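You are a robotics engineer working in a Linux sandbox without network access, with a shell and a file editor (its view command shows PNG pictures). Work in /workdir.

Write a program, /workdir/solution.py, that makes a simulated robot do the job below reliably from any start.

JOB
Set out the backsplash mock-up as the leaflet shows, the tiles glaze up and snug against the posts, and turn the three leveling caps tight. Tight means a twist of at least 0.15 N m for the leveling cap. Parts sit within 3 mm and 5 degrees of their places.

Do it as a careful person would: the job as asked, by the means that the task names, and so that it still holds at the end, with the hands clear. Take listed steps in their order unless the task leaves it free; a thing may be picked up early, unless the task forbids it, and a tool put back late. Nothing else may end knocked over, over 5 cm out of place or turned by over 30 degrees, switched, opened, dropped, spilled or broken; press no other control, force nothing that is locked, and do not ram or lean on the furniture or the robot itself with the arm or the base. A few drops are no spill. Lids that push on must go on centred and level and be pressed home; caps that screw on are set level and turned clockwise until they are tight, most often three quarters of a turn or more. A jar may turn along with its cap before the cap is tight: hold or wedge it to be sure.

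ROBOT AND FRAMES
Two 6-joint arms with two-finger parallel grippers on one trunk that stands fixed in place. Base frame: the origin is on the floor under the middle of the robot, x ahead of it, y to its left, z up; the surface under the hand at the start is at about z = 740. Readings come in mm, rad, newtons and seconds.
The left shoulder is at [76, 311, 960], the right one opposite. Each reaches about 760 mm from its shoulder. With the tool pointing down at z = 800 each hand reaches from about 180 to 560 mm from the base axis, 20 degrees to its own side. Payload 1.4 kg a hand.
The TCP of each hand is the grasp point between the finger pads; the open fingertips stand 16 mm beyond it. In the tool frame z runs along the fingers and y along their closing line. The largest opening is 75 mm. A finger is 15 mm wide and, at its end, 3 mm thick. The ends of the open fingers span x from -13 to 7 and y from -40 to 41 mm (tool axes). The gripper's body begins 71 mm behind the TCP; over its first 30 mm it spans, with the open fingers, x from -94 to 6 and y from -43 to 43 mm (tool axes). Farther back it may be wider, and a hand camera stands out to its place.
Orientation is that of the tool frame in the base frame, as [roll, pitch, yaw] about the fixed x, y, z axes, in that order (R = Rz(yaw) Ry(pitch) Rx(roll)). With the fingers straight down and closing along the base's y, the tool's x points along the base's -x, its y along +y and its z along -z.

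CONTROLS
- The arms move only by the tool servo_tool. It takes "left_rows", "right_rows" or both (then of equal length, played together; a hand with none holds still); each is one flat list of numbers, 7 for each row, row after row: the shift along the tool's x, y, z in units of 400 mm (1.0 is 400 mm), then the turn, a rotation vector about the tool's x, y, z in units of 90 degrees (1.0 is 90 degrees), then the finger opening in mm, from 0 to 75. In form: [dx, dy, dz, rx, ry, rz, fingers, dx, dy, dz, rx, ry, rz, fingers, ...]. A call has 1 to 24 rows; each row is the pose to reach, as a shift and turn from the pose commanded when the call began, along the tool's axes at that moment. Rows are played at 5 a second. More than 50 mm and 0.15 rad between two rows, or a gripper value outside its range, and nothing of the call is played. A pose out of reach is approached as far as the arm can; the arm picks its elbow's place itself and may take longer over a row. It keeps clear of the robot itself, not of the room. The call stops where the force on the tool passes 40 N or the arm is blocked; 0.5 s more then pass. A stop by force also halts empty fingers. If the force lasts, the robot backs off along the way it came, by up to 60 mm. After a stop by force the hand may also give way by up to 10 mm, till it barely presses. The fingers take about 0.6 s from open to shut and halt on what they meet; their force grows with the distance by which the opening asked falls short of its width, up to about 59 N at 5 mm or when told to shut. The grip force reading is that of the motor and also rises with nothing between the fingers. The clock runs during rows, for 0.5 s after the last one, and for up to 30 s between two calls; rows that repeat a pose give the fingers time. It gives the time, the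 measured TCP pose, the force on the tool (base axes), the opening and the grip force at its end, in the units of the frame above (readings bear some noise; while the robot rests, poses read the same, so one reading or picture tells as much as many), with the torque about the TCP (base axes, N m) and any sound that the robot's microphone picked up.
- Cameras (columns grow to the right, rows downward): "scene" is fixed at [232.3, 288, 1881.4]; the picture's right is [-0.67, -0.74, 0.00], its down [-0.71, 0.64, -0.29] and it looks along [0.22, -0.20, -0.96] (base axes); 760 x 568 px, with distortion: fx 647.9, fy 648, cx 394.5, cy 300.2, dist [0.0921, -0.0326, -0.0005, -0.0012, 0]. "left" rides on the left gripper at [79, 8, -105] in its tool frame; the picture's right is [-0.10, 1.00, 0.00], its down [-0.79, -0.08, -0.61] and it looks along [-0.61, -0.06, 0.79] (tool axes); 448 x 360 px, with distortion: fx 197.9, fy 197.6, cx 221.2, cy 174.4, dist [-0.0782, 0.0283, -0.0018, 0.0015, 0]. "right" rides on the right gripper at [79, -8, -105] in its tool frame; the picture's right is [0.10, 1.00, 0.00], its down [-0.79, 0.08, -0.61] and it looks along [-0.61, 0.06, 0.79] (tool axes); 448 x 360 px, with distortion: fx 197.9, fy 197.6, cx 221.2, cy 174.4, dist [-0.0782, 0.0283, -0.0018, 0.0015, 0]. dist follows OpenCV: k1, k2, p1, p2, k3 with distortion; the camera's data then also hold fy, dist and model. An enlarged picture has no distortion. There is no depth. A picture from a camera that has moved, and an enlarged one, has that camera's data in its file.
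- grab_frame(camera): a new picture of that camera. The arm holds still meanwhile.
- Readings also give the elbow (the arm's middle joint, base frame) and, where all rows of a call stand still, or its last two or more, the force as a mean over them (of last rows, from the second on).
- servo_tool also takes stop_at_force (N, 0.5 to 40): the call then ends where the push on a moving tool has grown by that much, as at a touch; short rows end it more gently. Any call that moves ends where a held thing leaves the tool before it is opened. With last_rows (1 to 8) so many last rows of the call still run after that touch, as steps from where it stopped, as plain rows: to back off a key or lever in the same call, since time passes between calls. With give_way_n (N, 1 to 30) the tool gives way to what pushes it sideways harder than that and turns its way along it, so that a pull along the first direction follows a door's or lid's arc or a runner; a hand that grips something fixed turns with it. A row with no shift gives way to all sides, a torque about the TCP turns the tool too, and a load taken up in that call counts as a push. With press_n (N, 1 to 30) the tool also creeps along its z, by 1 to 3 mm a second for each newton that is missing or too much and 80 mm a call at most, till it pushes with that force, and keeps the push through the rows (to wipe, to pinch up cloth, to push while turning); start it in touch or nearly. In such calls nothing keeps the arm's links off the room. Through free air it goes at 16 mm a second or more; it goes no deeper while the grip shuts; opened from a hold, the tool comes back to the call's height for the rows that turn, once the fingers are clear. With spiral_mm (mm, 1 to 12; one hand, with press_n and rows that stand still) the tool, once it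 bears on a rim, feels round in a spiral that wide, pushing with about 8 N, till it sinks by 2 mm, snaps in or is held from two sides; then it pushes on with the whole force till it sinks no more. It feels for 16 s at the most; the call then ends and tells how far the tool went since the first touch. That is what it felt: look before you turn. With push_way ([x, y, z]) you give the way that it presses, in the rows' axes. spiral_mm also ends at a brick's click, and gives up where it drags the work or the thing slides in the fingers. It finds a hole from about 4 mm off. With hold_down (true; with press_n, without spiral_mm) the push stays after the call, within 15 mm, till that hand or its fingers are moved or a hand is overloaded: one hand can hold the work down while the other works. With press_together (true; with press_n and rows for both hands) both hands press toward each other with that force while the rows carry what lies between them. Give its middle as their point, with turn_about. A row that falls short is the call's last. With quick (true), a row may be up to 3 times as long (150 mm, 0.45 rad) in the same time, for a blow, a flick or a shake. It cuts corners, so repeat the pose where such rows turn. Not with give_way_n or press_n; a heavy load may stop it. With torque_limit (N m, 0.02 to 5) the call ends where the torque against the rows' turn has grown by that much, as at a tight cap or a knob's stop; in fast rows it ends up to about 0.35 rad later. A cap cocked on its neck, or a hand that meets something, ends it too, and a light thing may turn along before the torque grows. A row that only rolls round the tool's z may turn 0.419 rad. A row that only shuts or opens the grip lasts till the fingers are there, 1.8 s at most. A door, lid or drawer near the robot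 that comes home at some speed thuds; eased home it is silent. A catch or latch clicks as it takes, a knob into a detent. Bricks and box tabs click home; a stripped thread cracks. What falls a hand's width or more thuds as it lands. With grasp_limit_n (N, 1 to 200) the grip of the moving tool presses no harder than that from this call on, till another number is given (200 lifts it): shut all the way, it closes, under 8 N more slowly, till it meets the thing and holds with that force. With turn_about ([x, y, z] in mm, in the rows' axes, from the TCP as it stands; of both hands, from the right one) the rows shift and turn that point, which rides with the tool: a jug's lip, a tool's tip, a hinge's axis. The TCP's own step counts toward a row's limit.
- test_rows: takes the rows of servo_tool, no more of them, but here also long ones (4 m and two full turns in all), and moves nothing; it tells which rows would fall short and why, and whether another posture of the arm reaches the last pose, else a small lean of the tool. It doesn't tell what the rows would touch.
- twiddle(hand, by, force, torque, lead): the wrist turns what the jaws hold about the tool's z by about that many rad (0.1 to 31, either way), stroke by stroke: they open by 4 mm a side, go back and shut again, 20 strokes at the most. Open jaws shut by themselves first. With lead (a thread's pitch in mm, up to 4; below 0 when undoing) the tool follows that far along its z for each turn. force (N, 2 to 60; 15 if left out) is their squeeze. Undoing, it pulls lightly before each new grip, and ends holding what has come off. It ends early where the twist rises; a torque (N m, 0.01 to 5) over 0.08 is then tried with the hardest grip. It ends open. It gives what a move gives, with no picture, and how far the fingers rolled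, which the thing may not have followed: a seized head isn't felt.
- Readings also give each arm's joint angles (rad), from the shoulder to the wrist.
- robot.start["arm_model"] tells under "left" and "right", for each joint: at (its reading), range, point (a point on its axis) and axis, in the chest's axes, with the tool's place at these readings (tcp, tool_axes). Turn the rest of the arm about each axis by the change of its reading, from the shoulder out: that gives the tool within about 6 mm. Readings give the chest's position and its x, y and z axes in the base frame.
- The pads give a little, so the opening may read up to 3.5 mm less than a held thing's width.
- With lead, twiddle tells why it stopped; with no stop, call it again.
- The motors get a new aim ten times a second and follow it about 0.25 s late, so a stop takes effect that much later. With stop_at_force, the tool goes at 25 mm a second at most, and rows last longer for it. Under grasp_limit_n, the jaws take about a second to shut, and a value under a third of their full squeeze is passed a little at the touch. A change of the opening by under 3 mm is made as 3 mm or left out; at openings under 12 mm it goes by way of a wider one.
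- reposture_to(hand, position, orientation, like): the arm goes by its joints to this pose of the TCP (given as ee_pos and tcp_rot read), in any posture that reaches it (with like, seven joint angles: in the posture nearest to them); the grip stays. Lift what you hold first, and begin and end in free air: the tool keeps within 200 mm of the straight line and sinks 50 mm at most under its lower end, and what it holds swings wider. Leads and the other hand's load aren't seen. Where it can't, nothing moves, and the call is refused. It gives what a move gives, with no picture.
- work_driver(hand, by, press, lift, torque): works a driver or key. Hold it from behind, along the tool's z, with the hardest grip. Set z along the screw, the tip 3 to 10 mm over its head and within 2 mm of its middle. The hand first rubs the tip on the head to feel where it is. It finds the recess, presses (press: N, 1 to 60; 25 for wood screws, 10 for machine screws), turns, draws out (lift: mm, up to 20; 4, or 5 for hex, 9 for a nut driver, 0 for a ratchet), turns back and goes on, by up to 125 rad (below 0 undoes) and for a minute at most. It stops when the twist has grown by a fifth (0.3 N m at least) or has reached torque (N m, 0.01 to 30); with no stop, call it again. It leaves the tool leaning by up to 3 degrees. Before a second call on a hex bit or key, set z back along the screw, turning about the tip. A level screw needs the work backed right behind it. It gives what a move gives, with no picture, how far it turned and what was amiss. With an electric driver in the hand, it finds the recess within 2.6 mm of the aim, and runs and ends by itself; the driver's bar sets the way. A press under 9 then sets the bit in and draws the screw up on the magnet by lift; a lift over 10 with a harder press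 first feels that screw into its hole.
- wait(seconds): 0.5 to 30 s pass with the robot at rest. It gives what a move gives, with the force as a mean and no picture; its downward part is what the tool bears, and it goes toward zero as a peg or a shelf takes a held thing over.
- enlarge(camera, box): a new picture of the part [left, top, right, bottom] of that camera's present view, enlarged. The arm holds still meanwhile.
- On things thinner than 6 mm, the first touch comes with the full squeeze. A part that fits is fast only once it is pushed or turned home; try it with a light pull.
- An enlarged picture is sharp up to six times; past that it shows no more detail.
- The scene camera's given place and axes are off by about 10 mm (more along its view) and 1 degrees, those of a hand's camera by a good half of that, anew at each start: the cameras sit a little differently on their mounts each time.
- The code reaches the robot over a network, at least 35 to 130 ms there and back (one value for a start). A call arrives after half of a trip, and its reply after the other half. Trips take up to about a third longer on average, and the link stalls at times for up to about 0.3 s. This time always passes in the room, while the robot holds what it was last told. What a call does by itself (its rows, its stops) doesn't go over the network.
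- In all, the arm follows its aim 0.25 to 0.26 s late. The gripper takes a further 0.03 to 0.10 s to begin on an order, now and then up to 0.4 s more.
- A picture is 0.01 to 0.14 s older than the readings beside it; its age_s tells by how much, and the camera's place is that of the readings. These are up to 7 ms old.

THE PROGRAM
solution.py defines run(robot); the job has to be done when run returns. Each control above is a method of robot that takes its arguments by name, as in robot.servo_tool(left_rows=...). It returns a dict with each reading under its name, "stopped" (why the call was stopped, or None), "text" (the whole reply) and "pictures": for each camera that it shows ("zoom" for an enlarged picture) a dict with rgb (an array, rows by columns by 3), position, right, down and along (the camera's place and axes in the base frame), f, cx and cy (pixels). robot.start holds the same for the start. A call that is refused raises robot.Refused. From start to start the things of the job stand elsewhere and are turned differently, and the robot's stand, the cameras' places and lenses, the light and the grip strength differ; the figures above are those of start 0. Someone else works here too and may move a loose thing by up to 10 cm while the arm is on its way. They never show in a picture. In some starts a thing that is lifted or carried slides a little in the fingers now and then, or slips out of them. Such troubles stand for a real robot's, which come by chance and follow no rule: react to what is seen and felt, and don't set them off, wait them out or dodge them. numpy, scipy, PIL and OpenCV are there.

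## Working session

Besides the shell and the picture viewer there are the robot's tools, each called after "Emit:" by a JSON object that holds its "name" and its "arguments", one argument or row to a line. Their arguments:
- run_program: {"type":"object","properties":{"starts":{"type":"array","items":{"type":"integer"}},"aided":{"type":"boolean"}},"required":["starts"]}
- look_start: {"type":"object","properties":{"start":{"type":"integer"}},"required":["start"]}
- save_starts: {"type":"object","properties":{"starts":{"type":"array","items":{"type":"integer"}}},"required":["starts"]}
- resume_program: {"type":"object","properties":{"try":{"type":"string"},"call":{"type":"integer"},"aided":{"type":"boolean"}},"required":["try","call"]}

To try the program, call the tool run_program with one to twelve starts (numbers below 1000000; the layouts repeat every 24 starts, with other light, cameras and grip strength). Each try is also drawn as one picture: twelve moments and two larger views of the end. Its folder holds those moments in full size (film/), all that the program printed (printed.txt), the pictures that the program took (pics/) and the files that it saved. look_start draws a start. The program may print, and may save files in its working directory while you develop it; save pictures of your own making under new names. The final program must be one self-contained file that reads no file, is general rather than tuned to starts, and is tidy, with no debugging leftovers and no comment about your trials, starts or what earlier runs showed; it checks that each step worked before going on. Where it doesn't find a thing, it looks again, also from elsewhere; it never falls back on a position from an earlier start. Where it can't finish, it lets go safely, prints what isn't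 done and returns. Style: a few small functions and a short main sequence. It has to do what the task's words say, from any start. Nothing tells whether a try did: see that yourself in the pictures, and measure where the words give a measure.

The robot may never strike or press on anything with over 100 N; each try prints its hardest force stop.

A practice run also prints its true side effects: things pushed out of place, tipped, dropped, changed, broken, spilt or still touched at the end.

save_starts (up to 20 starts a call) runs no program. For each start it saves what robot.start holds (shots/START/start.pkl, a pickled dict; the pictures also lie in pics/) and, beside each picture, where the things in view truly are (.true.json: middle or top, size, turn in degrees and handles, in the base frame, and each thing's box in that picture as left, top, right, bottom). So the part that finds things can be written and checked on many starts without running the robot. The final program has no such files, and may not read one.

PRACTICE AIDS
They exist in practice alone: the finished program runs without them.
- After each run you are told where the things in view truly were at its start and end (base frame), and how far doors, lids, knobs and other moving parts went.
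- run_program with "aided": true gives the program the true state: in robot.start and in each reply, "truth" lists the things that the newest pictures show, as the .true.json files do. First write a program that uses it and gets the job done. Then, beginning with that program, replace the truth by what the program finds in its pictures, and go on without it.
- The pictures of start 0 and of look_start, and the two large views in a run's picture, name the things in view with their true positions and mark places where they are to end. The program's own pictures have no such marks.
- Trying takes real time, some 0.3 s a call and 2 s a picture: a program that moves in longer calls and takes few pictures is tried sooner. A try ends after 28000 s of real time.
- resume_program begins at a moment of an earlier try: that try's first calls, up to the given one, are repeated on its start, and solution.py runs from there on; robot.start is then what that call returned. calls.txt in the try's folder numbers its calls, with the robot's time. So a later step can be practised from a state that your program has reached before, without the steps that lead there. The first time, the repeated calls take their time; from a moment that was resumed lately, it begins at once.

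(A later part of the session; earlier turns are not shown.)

```bash
cd /workdir; ls; cmp solution.py dev/clean_v62.py && echo same; ls dev | head -200; diff -r dev/src dev/src_v62
```

```text
dev
pics
runs
shots
solution.py
start0
same
build.py
cal009.pkl
cal_006_start0.pkl
cal_006_start25.pkl
chk.py
clean_v62.py
dbg.py
e1.py
e10.py
e11.py
e12.py
e13.py
e14.py
e15.py
e16.py
e17.py
e18.py
e19.py
e2.py
e20.py
e21.py
e22.py
e23.py
e24.py
e25.py
e26.py
e27.py
e28.py
e29.py
e3.py
e30.py
e31.py
e32.py
e33.py
e34.py
e35.py
e4.py
e5.py
e6.py
e7.py
e8.py
e9.py
ed.py
full.py
jt.py
kin0.py
lib.py
log.py
m1.py
m10.py
m2.py
m3.py
m4.py
m5.py
m6.py
m7.py
m8.py
m9.py
mont.py
nocap.py
notes.py
nt.sh
ov.py
p1.py
p10.py
p11.py
p12.py
p13.py
p14.py
p15.py
p16.py
p17.py
p18.py
p19.py
p2.py
p20.py
p21.py
p3.py
p4.py
p5.py
p6.py
p7.py
p8.py
p9.py
res.py
sm.sh
src
src_v17
src_v20
src_v30
src_v32
src_v33
src_v36
src_v38
src_v40
src_v46
src_v49
src_v50
src_v52
src_v58
src_v62
t1.py
t10.py
t11.py
t12.py
t13.py
t14.py
t15.py
t16.py
t17.py
t18.py
t19.py
t2.py
t20.py
t21.py
t22.py
t23.py
t24.py
t25.py
t26.py
t27.py
t28.py
t29.py
t3.py
t30.py
t31.py
t32.py
t33.py
t34.py
t35.py
t36.py
t37.py
t38.py
t39.py
t4.py
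t40.py
t41.py
t42.py
t43.py
t44.py
t45.py
t46.py
t47.py
t48.py
t49.py
t5.py
t50.py
t51.py
t52.py
t53.py
t54.py
t55.py
t56.py
t57.py
t58.py
t59.py
t6.py
t60.py
t61.py
t62.py
t63.py
t64.py
t65.py
t66.py
t67.py
t68.py
t69.py
t7.py
t70.py
t71.py
t8.py
t80.py
t81.py
t82.py
t83.py
t84.py
t85.py
t9.py
tl.py
traj.py
util.py
v0.py
diff -r dev/src/60_plan.py dev/src_v62/60_plan.py
121,125d120
< def inland(top, points):
<     """How far each set of points keeps within the part of the table that is well away from its edges and from the robot."""
<     return np.minimum(top.depth(points).min(-1) - 20, points[..., X].min(-1) - 235)
< 
< 
127,130c122
<     """How near the thing comes to others in each pose on the table: 0 with room for the hand, endless with none.
< 
<     Near an edge it may only be on its way inwards.
<     """
---
>     """How near the thing comes to others in each pose on the table: 0 with room for the hand, endless with none."""
133,135c125,126
<     room, now = inland(top, points), inland(top, carry(thing.pose, thing.points))
<     fine = (relief.clearance(points, 1) > 0) & (room > min(now - 1, 0))
<     return np.where(fine, 2 * (relief.clearance(points, 12) < 0) + (relief.clearance(points, 28) < 0) + (room < 0), np.inf)
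---
>     fine = (relief.clearance(points, 1) > 0) & (top.depth(points).min(1) > 20) & (points[..., 0].min(1) > 235)
>     return np.where(fine, 2 * (relief.clearance(points, 12) < 0) + (relief.clearance(points, 28) < 0), np.inf)
```

```bash
cd /workdir/dev; cat src/60_plan.py; cat t85.py; cat build.py
```

```text
# ---------------------------------------------------------------- planning

class Slot:
    """Where a part belongs on the board, the offsets (x, y, yaw) through which it slides there, and the force that seats it."""

    def __init__(self, kind, x, y, z=0.0, yaw=0, way=((0, 0, 0),), press=(0, 0, 0)):
        self.kind, self.seat, self.press = kind, shift(x, y, z) @ turn(Z, yaw * DEG), press
        self.way = [shift(x + dx, y + dy) @ turn(Z, spin * DEG) @ shift(-x, -y) for dx, dy, spin in way]

    def __str__(self):
        return 'the %s at (%.0f, %.0f) on the board' % (self.kind, *self.seat[:2, 3])


# A full tile barely fits between two posts, so it enters corner first and is swung in along the middle post.
CORNER_FIRST = np.array([(6, 13, 4), (6, 6.5, 4), (-10, 6, 4), (-10, 0, 2), (-6, -1.5, 0)])
DIAGONAL = np.array([(5, 5, 0), (-1, -1, 0)])
BETWEEN_POSTS = [Slot('teal tile', 52 * side, 26.8, way=CORNER_FIRST * (side, 1, side), press=(0, -3, 0)) for side in (-1, 1)]
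FAR_ROW = BETWEEN_POSTS + [Slot('half tile', 129.8 * side, 26.8, way=DIAGONAL * (side, 1, 1), press=(-2.5 * side, -2, 0))
                           for side in (-1, 1)]
NEAR_ROW = [Slot('teal tile' if side else 'cream tile', 104 * side, -26.8, way=[(4.2 * side, -20, 0)]) for side in (0, -1, 1)]
SPACERS = [Slot('spacer', 52 * side, -30, 1.7, yaw=90) for side in (-1, 1)]
TRIM = Slot('trim', 0, PIN_Y)
CAPS = [Slot('cap', x, 0, TILE_THICK) for x in sorted(POSTS, key=abs)]
SLOTS = FAR_ROW + NEAR_ROW + SPACERS + [TRIM] + CAPS
HOVER, PUSH_GAP, PUSH_HEIGHT, TRAILING, JOINT_ROOM = 45.0, 8.0, 4.0, 2.0, 1.4
SWING = np.array([0, 1.5, -1.5, 0]) * DEG
PITCH, THREAD, FIRST_TURN, TIGHT = 3.0, 12.0, turn(Z, -60 * DEG), 0.15

# How each part is taken: the hand's turns and its shifts along the part, pairs of a sideways tilt and
# the height of the fingertips over the part's underside, and the openings for taking it and letting it go.
Grip = namedtuple('Grip', 'spins shifts stances wide narrow')
FULL_TILE = Grip((0, 180), (-30, -15, 0, 15, 30), [(0, 2.5)], 69, 61)
GRIPS = {
    'teal tile': FULL_TILE,
    'cream tile': FULL_TILE,
    'half tile': Grip((0, 90, 180, 270), (-12, -6, 0, 6, 12), [(0, 2.5)], 69, 60),
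    'trim': Grip((0, 180), range(-80, 81, 20), [(0, 5.0), (12, 1.0), (-12, 1.0)], 32, 23),
    'spacer': Grip(np.add.outer((0, 180), [*range(-60, 60, 12), *range(60, 120, 10)]).ravel(), (0,),
                   [(0, 13.0), (0, 17.0)], 32, 27),
    'cap': Grip(range(0, 360, 15), (0,), [(0, 15.0)], 46, 38),
}
PINCH = shift(z=11)


def grasps(kind, leans=range(-30, 56, 5), shifts=None):
    """Tool poses in the part's frame, and what each of them costs."""
    grip = GRIPS[kind]
    spin, along, lean, stance = grid(grip.spins, shifts or grip.shifts, leans, range(len(grip.stances)))
    roll, height = np.array(grip.stances)[stance].T
    tools = turn(Z, spin * DEG) @ shift(along) @ turn(X, roll * DEG) @ turn(Y, -lean * DEG) @ DOWN @ inv(PINCH)
    tips = np.transpose(grid([FINGER[0, 1], FRONT], (-grip.wide / 2, grip.wide / 2), [TIP]))
    cost = np.abs(lean - 5) / 60 + np.abs(along) / 45 + (stance > 0)
    if kind == 'spacer':
        cost += np.abs(np.sin(spin * DEG)) + 3 * np.abs(np.sin(2 * spin * DEG))
    return shift(z=height - carry(tools, tips)[..., 2].min(-1)) @ tools, cost


def is_toppled(thing):
    return thing.kind in TOPPLED and thing.pose[Z, Z] < 0.9


def opening_for(thing):
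    return GRIPS[thing.kind].wide + 9 * is_toppled(thing)


def squared(kind, tools):
    """The grasps as they are once the fingers have shut and turned the part flush with their faces."""
    closing = tools[..., :3, Y]
    flush = closing * (1, 1, 0) if kind == 'cap' else closing.round()
    swing = np.arcsin(np.cross(closing, flush / norm(flush, axis=-1, keepdims=True)))
    middle = (tools @ PINCH)[..., :3, 3]
    return to_pose(np.concatenate([middle, swing], -1)) @ shift(*-middle.T) @ tools


def strain(arm, tools):
    """What it costs the arm to take up the poses: more where it has failed and near the limits of its joints, endless beyond.

    With a nearly straight elbow the joints' friction reads as a force that can stop the arm.
    """
    q = arm.joints(tools)
    room, elbow = slack(q), q[..., 2]
    cost = 3 * np.maximum(0.3 - room, 0) + (np.maximum(STIFF_ELBOW + 0.27 - elbow, 0) / 0.31) ** 3
    cost += sum(1.5 * np.exp(-np.square((q - posture) / 0.4).sum(-1)) for posture in arm.shunned)
    fine = (room > 0.05) & (slack(arm.joints(shift(z=HOVER) @ tools)) > 0.02)
    return np.where(fine & (body_gap(tools) > 8), cost, np.inf)


def effort(relief, arm, tools, opening):
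    """The strain of the poses, and more where the hand comes near something."""
    cost = strain(arm, tools)
    fine = np.isfinite(cost)
    points = carry(tools[fine], hand_points(opening))
    cost[fine] += np.where(relief.clearance(points, 2) > -0.5, 0.6 * (relief.clearance(points, 7) < -0.5), np.inf)
    return cost


def symmetries(kind):
    return turn(Z, np.arange(0, 360, 15 if kind == 'cap' else 180) * DEG)


def seatings(slot):
    """The poses, in the board's frame, in which a part can be brought to its slot, and their costs.

    For more reach a tile may be tilted about its edge at the posts.
    """
    spins, row = symmetries(slot.kind), np.sign(slot.seat[Y, 3])
    tilt, spin = grid((0, 5, 10, 15) if 'tile' in slot.kind else (0,), range(len(spins)))
    return slot.seat @ shift(y=-25 * row) @ turn(X, row * tilt * DEG) @ shift(y=25 * row) @ spins[spin], tilt / 6


def placing_costs(relief, arm, board, slot, tools):
    """The cost of each seating with each of the grasps."""
    seats, cost = seatings(slot)
    seats = shift(z=6 * (slot is TRIM) + 11 * (slot in CAPS)) @ seats
    stages = [slot.way[0] @ seats] + [seats] * (slot in FAR_ROW) + [seats @ FIRST_TURN] * (slot in CAPS)
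    return cost[:, None] + np.max([effort(relief, arm, (board.pose @ stage)[:, None] @ tools, GRIPS[slot.kind].narrow)
                                   for stage in stages], 0)


def inland(top, points):
    """How far each set of points keeps within the part of the table that is well away from its edges and from the robot."""
    return np.minimum(top.depth(points).min(-1) - 20, points[..., X].min(-1) - 235)


def crowding(relief, top, thing, poses):
    """How near the thing comes to others in each pose on the table: 0 with room for the hand, endless with none.

    Near an edge it may only be on its way inwards.
    """
    points = carry(poses, thing.points)
    points[..., 2] = TABLE + 4
    room, now = inland(top, points), inland(top, carry(thing.pose, thing.points))
    fine = (relief.clearance(points, 1) > 0) & (room > min(now - 1, 0))
    return np.where(fine, 2 * (relief.clearance(points, 12) < 0) + (relief.clearance(points, 28) < 0) + (room < 0), np.inf)


def free_spots(relief, top, thing):
    """Poses on the table at which the thing can be put down for a new grasp."""
    x, y, yaw = grid(np.arange(290, 600, 40), np.arange(-480, 481, 40), np.arange(0, 180, 180 if thing.kind == 'cap' else 20))
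    spots = shift(x, y, TABLE) @ turn(Z, yaw * DEG)
    return spots[crowding(relief, top, thing, spots) == 0]


Plan = namedtuple('Plan', 'cost thing arm grasp spot')


def plan_move(bench, thing, slot):
    """The best way to take the thing: to its slot, or to a spot from which it can go there.

    What can be dragged nearer is not taken at full stretch.
    """
    tools, cost = grasps(thing.kind)
    held, wide, relief = squared(thing.kind, tools), opening_for(thing), Relief(bench.all_but(thing))
    slanted = np.where(np.abs((thing.pose @ tools)[:, Z, Y]) > 0.35, np.inf, 0)
    taking = np.array([cost + slanted + effort(relief, arm, thing.pose @ tools, wide) for arm in bench.arms])
    if thing.kind not in TOPPLED:
        taking[np.array([arm.joints(thing.pose @ tools)[:, 2] < TAUT_ELBOW for arm in bench.arms])] = np.inf
    askew = np.where((held * tools)[:, :3, Y].sum(1) < 0.9, np.inf, 0)
    placing = [askew + placing_costs(relief, arm, bench.board, slot, held).min(0) for arm in bench.arms]
    if np.min(placing) == np.inf:
        raise Trouble('no hand reaches the place of %s' % slot)
    plans = [Plan((take + place).min(), thing, arm, tools[(take + place).argmin()], None)
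             for arm, take, place in zip(bench.arms, taking, placing)]
    if min(plan.cost for plan in plans) > 2.5 + np.min(taking) + np.min(cost + placing):
        spots = free_spots(relief, bench.top, thing)
        totals = sum(np.min([via(arm, spots, poses, costs) for arm, costs in zip(bench.arms, both)], 0)
                     for poses, both in ((held, taking), (tools, cost + placing)))
        for i in np.argsort(totals)[:min(12, np.isfinite(totals).sum())]:
            leaving, retaking = (np.array([effort(relief, arm, spots[i] @ poses, wide) for arm in bench.arms])
                                 for poses in (held, tools))
            number, best = np.unravel_index((taking + leaving).argmin(), leaving.shape)
            total = 2 + (taking + leaving).min() + (retaking + cost + placing).min()
            plans.append(Plan(total, thing, bench.arms[number], tools[best], spots[i]))
    if is_toppled(thing) and min(plan.cost for plan in plans) == np.inf:
        return plan_righting(bench, thing)
    return min(plans, key=lambda plan: plan.cost)


def via(arm, spots, tools, costs):
    """For each spot, the least cost of a grasp that also works there."""
    best = np.argsort(costs)[:min(24, np.isfinite(costs).sum())]
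    if len(best) == 0 or len(spots) == 0:
        return np.full(len(spots), np.inf)
    return (strain(arm, spots[:, None] @ tools[best]) + costs[best]).min(1)


def plan_righting(bench, thing):
    """The best way to pinch a fallen part and put it down so far tipped up that it rights itself, or else aligned for that."""
    relief, wide, top = Relief(bench.all_but(thing)), opening_for(thing), thing.pose[:3, Z]
    waist, stable = (20, 35) if thing.kind == 'cap' else (10, 50 if abs(thing.pose[Z, Y]) > 0.5 else 18)
    part = inv(shift(*thing.place + waist * top) @ turn(Z, np.arctan2(top[Y], top[X]))) @ thing.pose
    side, skew, lean, rise = grid((0, 180), (0, -20, 20, -40, 40, -70, 70, 90), range(-35, 56, 10), (1, 4))
    tools = inv(part) @ shift(z=rise) @ turn(Z, (side + skew) * DEG) @ turn(Y, -lean * DEG) @ DOWN @ inv(PINCH)
    places = np.unique(free_spots(relief, bench.top, thing)[:, :2, 3], axis=0)
    tilt, plans = np.arccos(top[Z]) / DEG, []
    for arm in bench.arms:
        taking = np.abs(skew) / 10 + rise / 6 + effort(relief, arm, thing.pose @ tools, wide)
        near = places[np.argsort(norm(places - arm.base[:2, 3] - (370, 0), axis=1))[:8]]
        place, yaw, left = grid(range(len(near)), range(0, 360, 30), [*range(stable, 0, -10), tilt])
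        spots = resting_on(TABLE, thing, shift(*near[place].T) @ turn(Z, yaw * DEG) @ turn(Y, (left - tilt) * DEG) @ part)
        outcome = np.where(left > stable, 12, 4 + left / stable) + np.cos(yaw * DEG)
        for i in np.argsort(taking)[:min(40, np.isfinite(taking).sum())]:
            total = taking[i] + outcome + effort(relief, arm, shift(z=2) @ spots @ squared(thing.kind, tools[i]), wide)
            total[(left != tilt) & (abs(skew[i]) > 30)] = np.inf
            plans.append(Plan(total.min(), thing, arm, tools[i], spots[total.argmin()]))
    return min(plans, key=lambda plan: plan.cost, default=Plan(np.inf, thing, None, None, None))


def fingertip_poses(arm, point):
    """Tool poses with the lowest corner of the shut fingers at a point, and their costs.

    The rubber of the fingertips only bears up to a lean of 45 degrees.
    """
    away = point - arm.base[:3, 3]
    lean, spin = grid(np.arange(-10, 45, 6), np.arange(-108, 109, 18))
    tools = turn(Z, np.arctan2(away[1], away[0])) @ turn(Y, -lean * DEG) @ turn(Z, spin * DEG) @ DOWN
    tips = carry(tools, FINGER_EDGES[:4])
    weights = np.exp(-2 * tips[..., 2:])
    lowest = (tips * weights).sum(1) / weights.sum(1)
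    lowest[:, 2] = tips[..., 2].min(1)
    return shift(*(point - lowest).T) @ tools, np.abs(lean) / 40 + np.abs(spin) / 400


def distances_to_go(bench, relief, thing, cell):
    """For a grid of shifts of the thing, the cost of dragging it on to where it is easy to take."""
    steps = np.arange(-25, 26) * cell
    poses = shift(*grid(steps, steps)) @ thing.pose
    toll = 1 + crowding(relief, bench.top, thing, poses)
    to_go = np.full(len(poses), np.inf)
    tools, cost = grasps(thing.kind, leans=(-5, 10, 25), shifts=(0,))
    to_go[toll < 5] = 6 * np.min([cost + effort(relief, arm, poses[toll < 5, None] @ tools, GRIPS[thing.kind].wide)
                                  for arm in bench.arms], (0, 2))
    to_go += 2 * toll
    to_go, toll = to_go.reshape(len(steps), -1), toll.reshape(len(steps), -1)
    for _ in steps:
        to_go = np.minimum(to_go, minimum_filter(to_go, 3) + toll)
    return np.minimum(to_go, minimum_filter(to_go, 3) + 4)


def plan_drag(bench, thing, cell=20):
    """The best straight pull, with a fingertip on its top, for a thing that cannot be taken where it lies.

    The trim is pressed behind its middle line, so that it does not tip over.
    """
    relief = Relief(bench.all_but(thing))
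    angles = yaw_of(thing.pose) + np.arange(24) * 15 * DEG
    ways = np.column_stack([np.cos(angles), np.sin(angles)])
    shifts = ways[:, None] * cell * np.arange(1, 21)[:, None]
    moves = shift(shifts[..., 0], shifts[..., 1])
    toll = 1 + crowding(relief, bench.top, thing, moves.reshape(-1, 4, 4) @ thing.pose).reshape(moves.shape[:2])
    left = distances_to_go(bench, relief, thing, cell)[tuple(np.moveaxis(np.int32((shifts / cell).round()) + 25, -1, 0))]
    route = (0.7 * toll.cumsum(1) + left) / 4
    size, best = thing.corners.max(0), Plan(np.inf, thing, None, None, None)
    spots = {(x * (size[0] - inset), y * max(size[1] - inset, 0), inset)
             for inset in (12, 7) for x in (-1, -0.5, 0, 0.5, 1) for y in (-1, 0, 1)}
    for x, y, inset in spots:
        point = carry(thing.pose, [(x, y, size[2])])[0]
        lever = (point - thing.place)[:2]
        skew = (np.abs(ways @ (lever[1], -lever[0])) + np.maximum(-ways @ lever, 0)) / (20 + size[0] / 3) + (12 - inset) / 3
        for arm in bench.arms:
            tools, cost = fingertip_poses(arm, point)
            cost = cost + effort(relief, arm, tools, 0)
            for i in np.argsort(cost)[:min(3, np.isfinite(cost).sum())]:
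                total = np.where(np.isfinite(route), 0.0, np.inf)
                total[total == 0] = effort(relief, arm, moves[total == 0] @ tools[i], 0)
                total = cost[i] + np.maximum.accumulate(total, 1) + route + skew[:, None]
                if total.min() < best.cost:
                    spot = moves.reshape(-1, 4, 4)[total.argmin()] @ thing.pose
                    best = Plan(total.min(), thing, arm, inv(thing.pose) @ tools[i], spot)
    if thing.kind == 'trim' and best.arm:
        way = (inv(thing.pose) @ best.spot)[:2, 3]
        return best._replace(grasp=shift(y=-TRAILING * way[Y] / norm(way)) @ best.grasp)
    return best


def plan_stroke(bench, thing, points, way, room=0):
    """The plan to draw a fingertip along the way, from the best of some points in the thing's frame.

    `room` is 1 where the thing rises ahead of the fingertip and -1 where it rises behind it.
    """
    relief, move, plans = Relief(bench.all_but(thing)), shift(*way), []
    for arm in bench.arms:
        for point in carry(thing.pose, points):
            tools, cost = fingertip_poses(arm, point)
            cost = cost + np.maximum(effort(relief, arm, tools, 0), effort(relief, arm, move @ tools, 0))
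            cost += np.maximum((room * (carry(tools, FINGER_EDGES[:64]) - point) @ way).max(1) / norm(way) - 5, 0)
            plans.append(Plan(cost.min() + arm.is_parked + norm(point - thing.place) / 100, thing, arm,
                              inv(thing.pose) @ tools[cost.argmin()], move @ thing.pose))
    return min(plans, key=lambda plan: plan.cost)


def plan_push(bench, tile, way):
    """The plan to stand the shut fingers behind a tile on the board, so that they push it that way as they open."""
    relief, plans = Relief(bench.all_but(tile)), []
    frame = tile.slot.seat @ turn(Z, np.arctan2(-way[X], way[Y]))
    aside, ahead = (inv(bench.board.pose @ frame) @ tile.pose)[:2, 3]
    spin, lean, roll = grid((0, 180), range(-30, 46, 5), (0, 6, 12, 18))
    stroke = PUSH_GAP - ahead
    tools, sinking = turn(Z, spin * DEG) @ turn(Y, -lean * DEG) @ DOWN, stroke * np.sin(roll * DEG)
    tools = turn(X, -roll * DEG) @ turn(Z, TAPER * tools[:, X, Z]) @ tools
    tools = shift(z=PUSH_HEIGHT + 0.7 * sinking - carry(tools, FINGER_EDGES)[..., Z].min(1)) @ tools
    edges = carry(tools, FINGER_EDGES)
    beside = edges[..., Z:] < TILE_THICK
    low, high = edges.min(1, initial=99, where=beside), edges.max(1, initial=-99, where=beside)
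    behind = ahead - tile.corners.max(0) @ np.abs(way) - PUSH_GAP
    tools = frame @ shift((aside - low[:, X] - high[:, X]) / 2, behind - high[:, Y]) @ tools
    for arm in bench.arms:
        cost = np.max([effort(relief, arm, bench.board.pose @ tools, opening) for opening in (0, 2 * stroke)], 0)
        cost += np.where(sinking < 4.5, np.abs(lean) / 12 + roll / 8, np.inf)
        plans.append(Plan(cost.min() + arm.is_parked / 2, tile, arm, tools[cost.argmin()], None))
    return min(plans, key=lambda plan: plan.cost)


def plan_turning(bench, cap):
    """The arm and its tool poses, in the frame of the cap's seat, for the longest clockwise stroke."""
    relief, plans = Relief(bench.all_but(cap)), []
    for lean in range(0, 46, 5):
        tools = turn(Z, -np.arange(72) * 10 * DEG) @ grasps('cap', leans=(lean,))[0][0]
        for arm in bench.arms:
            cost = np.max([effort(relief, arm, bench.board.pose @ cap.slot.seat @ shift(z=z) @ tools, GRIPS['cap'].wide)
                           for z in (0, 12)], 0)
            for first, count in zip(*grid(range(36), range(4, 17))):
                total = cost[first:first + count].max() + lean / 50 + 12 / count + arm.is_parked / 3
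                plans.append(Plan(total, cap, arm, tools[first:first + count], None))
    return min(plans, key=lambda plan: plan.cost)
from lib import *
import time
b=from_ck('058_start130','stock')
print(b.top.corners[::2,:2].round())
t=min((t for t in b.things if t.kind=='teal tile'),key=lambda t:norm(t.place[:2]-(242,531)));print(t.place)
t.pose=shift(209,477,740)@turn(Z,-75*DEG)
tools,cost=grasps(t.kind)
for a in b.arms:
    P_=t.pose@tools;q=a.joints(P_);print(a.side,'in joint range',(slack(q)>.05).sum(),'clear of stand',(body_gap(P_)>8).sum(),'both',((slack(q)>.05)&(body_gap(P_)>8)).sum())
pts=carry(t.pose,t.points);print('min x',pts[:,0].min(),'depth',b.top.depth(pts).min())
t0=time.time();print('move',plan_move(b,t,NEAR_ROW[2]).cost);p=plan_drag(b,t);print('drag',p.cost,None if p.spot is None else (p.spot[:2,3],st(t.pose@p.grasp)),time.time()-t0)
import sys,glob,pickle,base64,zlib
src=''.join(open(f).read() for f in sorted(glob.glob('/workdir/dev/src/*.py')))
for f in sys.argv[1:]:
    if f.startswith('ck='):
        CKS={}
        for x in f[3:].split(','):
            r,n=x.split(':');ck=pickle.load(open(f'/workdir/runs/{r}/log.pkl','rb'))[1][n];print('resume',r,'at call',ck[0]);CKS[x]=ck
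        src+='\n\nCKS=pickle.loads(zlib.decompress(base64.b64decode(%r)))\n'%base64.b64encode(zlib.compress(pickle.dumps(CKS)))
    else: src+='\n\n'+open('/workdir/dev/'+f).read()
open('/workdir/solution.py','w').write(src.rstrip()+'\n')
```

```bash
cd /workdir/dev; cat src/80_job.py; cat p17.py; cat p21.py
```

```text
# ---------------------------------------------------------------- the job

def set_aside(bench):
    """Puts down what the hands hold."""
    for arm in bench.arms:
        if arm.held:
            relief = Relief(bench.all_but(arm.held))
            spots = np.vstack(free_spots(relief, bench.top, arm.held)[:, None] @ symmetries(arm.held.kind))
            cost = effort(relief, arm, shift(z=5) @ spots @ inv(arm.grasp), GRIPS[arm.held.kind].wide)
            put_down(bench, arm, spots[np.argmin(cost + norm(spots[:, :2, 3] - arm.pose[:2, 3], axis=1) / 300)])


def fill(bench, slot, place, secure):
    """Brings a part to the slot and secures it there, taking it again until it sits right; tells whether it got that far.

    It breaks off where an earlier part has left its place, or may have, since a heavy part has fallen on the board.
    """
    for arm in bench.arms:
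        arm.shunned = []
    dropped = knocked = False
    for _ in bench.attempts(12):
        try:
            set_aside(bench)
            if not all(bench.part_in(done) for done in bench.done if done is not slot):
                return False
            if dropped and bench.done and WEIGHTS[slot.kind] > 0.5:
                if any(bench.on_board(thing, 15) for thing in bench.loose(slot.kind)):
                    knocked = True
                    fetch(bench, slot)
                if knocked:
                    return False
            dropped = False
            if not bench.part_in(slot):
                place(bench, fetch(bench, slot), slot)
            part = bench.part_in(slot)
            if secure(bench, part):
                return True
            part.slot, part.measured = None, False
        except Trouble as trouble:
            dropped |= isinstance(trouble, Dropped)
            print('Trying again:', trouble)
    raise Trouble('%s is not in place' % slot)


def in_order(bench, slots):
    """The slots of a step.  The joint nearer to the loose spacers comes first, and is checked again after the other."""
    if slots is not SPACERS:
        return slots
    spacers = [thing.place for thing in bench.things if thing.kind == 'spacer']
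    first, second = sorted(slots, key=lambda slot: sum(norm((bench.board.pose @ slot.seat)[:3, 3] - place) for place in spacers))
    return first, second, first


STEPS = [(FAR_ROW, lay_far_tile, snug_far_tile), (NEAR_ROW, lay_near_tile, snug_near_tile),
         (SPACERS, set_spacer, snug_spacer), ([TRIM], hang_trim, snug_trim), (CAPS, start_cap, tighten)]


def work_through(bench):
    """Does the steps in their order, only checking those that are done; tells whether it got to the end."""
    bench.done = []
    for slots, place, secure in STEPS:
        for slot in in_order(bench, slots):
            if not fill(bench, slot, place, secure):
                return False
            bench.done.append(slot)
    return True


def run(robot):
    bench = Bench(robot)
    try:
        bench.take_stock()
        if not any(work_through(bench) for _ in bench.attempts(5)):
            raise Trouble('parts keep leaving their places')
    except (Trouble, robot.Refused) as trouble:
        print('Stopped: %s.  Not done: %s.' % (trouble, '; '.join(str(slot) for slot in SLOTS if slot not in bench.done)))
    try:
        set_aside(bench)
        for arm in bench.arms:
            bench.travel(arm, arm.parked)
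    except (Trouble, robot.Refused) as trouble:
        print('The arms are not parked: %s.' % trouble)
def go(robot):
    b=restore(robot,list(CKS.values())[0]);BB[0]=b;CK['x']=(0,0)
    for a in b.arms:a.held=None;a.read(robot.start);a.aim=a.q;a.adrift=True;a.opening=a.width;a.shunned=[]
    TEST(b)
    for a in b.arms:b.travel(a,a.parked)
def run(robot): harness(robot,go)
LIMIT[0]=1217+260
def TEST(b):
    t=[t for t in b.things if t.kind=='cream tile'][0];t.pose=shift(314,-477,740)@turn(Z,-141*DEG);t.measured=False
    t=[t for t in b.things if t.kind=='teal tile' and t.place[0]<350][0];t.pose=shift(470,10,740);t.measured=False
    plan=fetch(b,NEAR_ROW[1]);note('fetched',plan.thing.place);set_aside(b)
```

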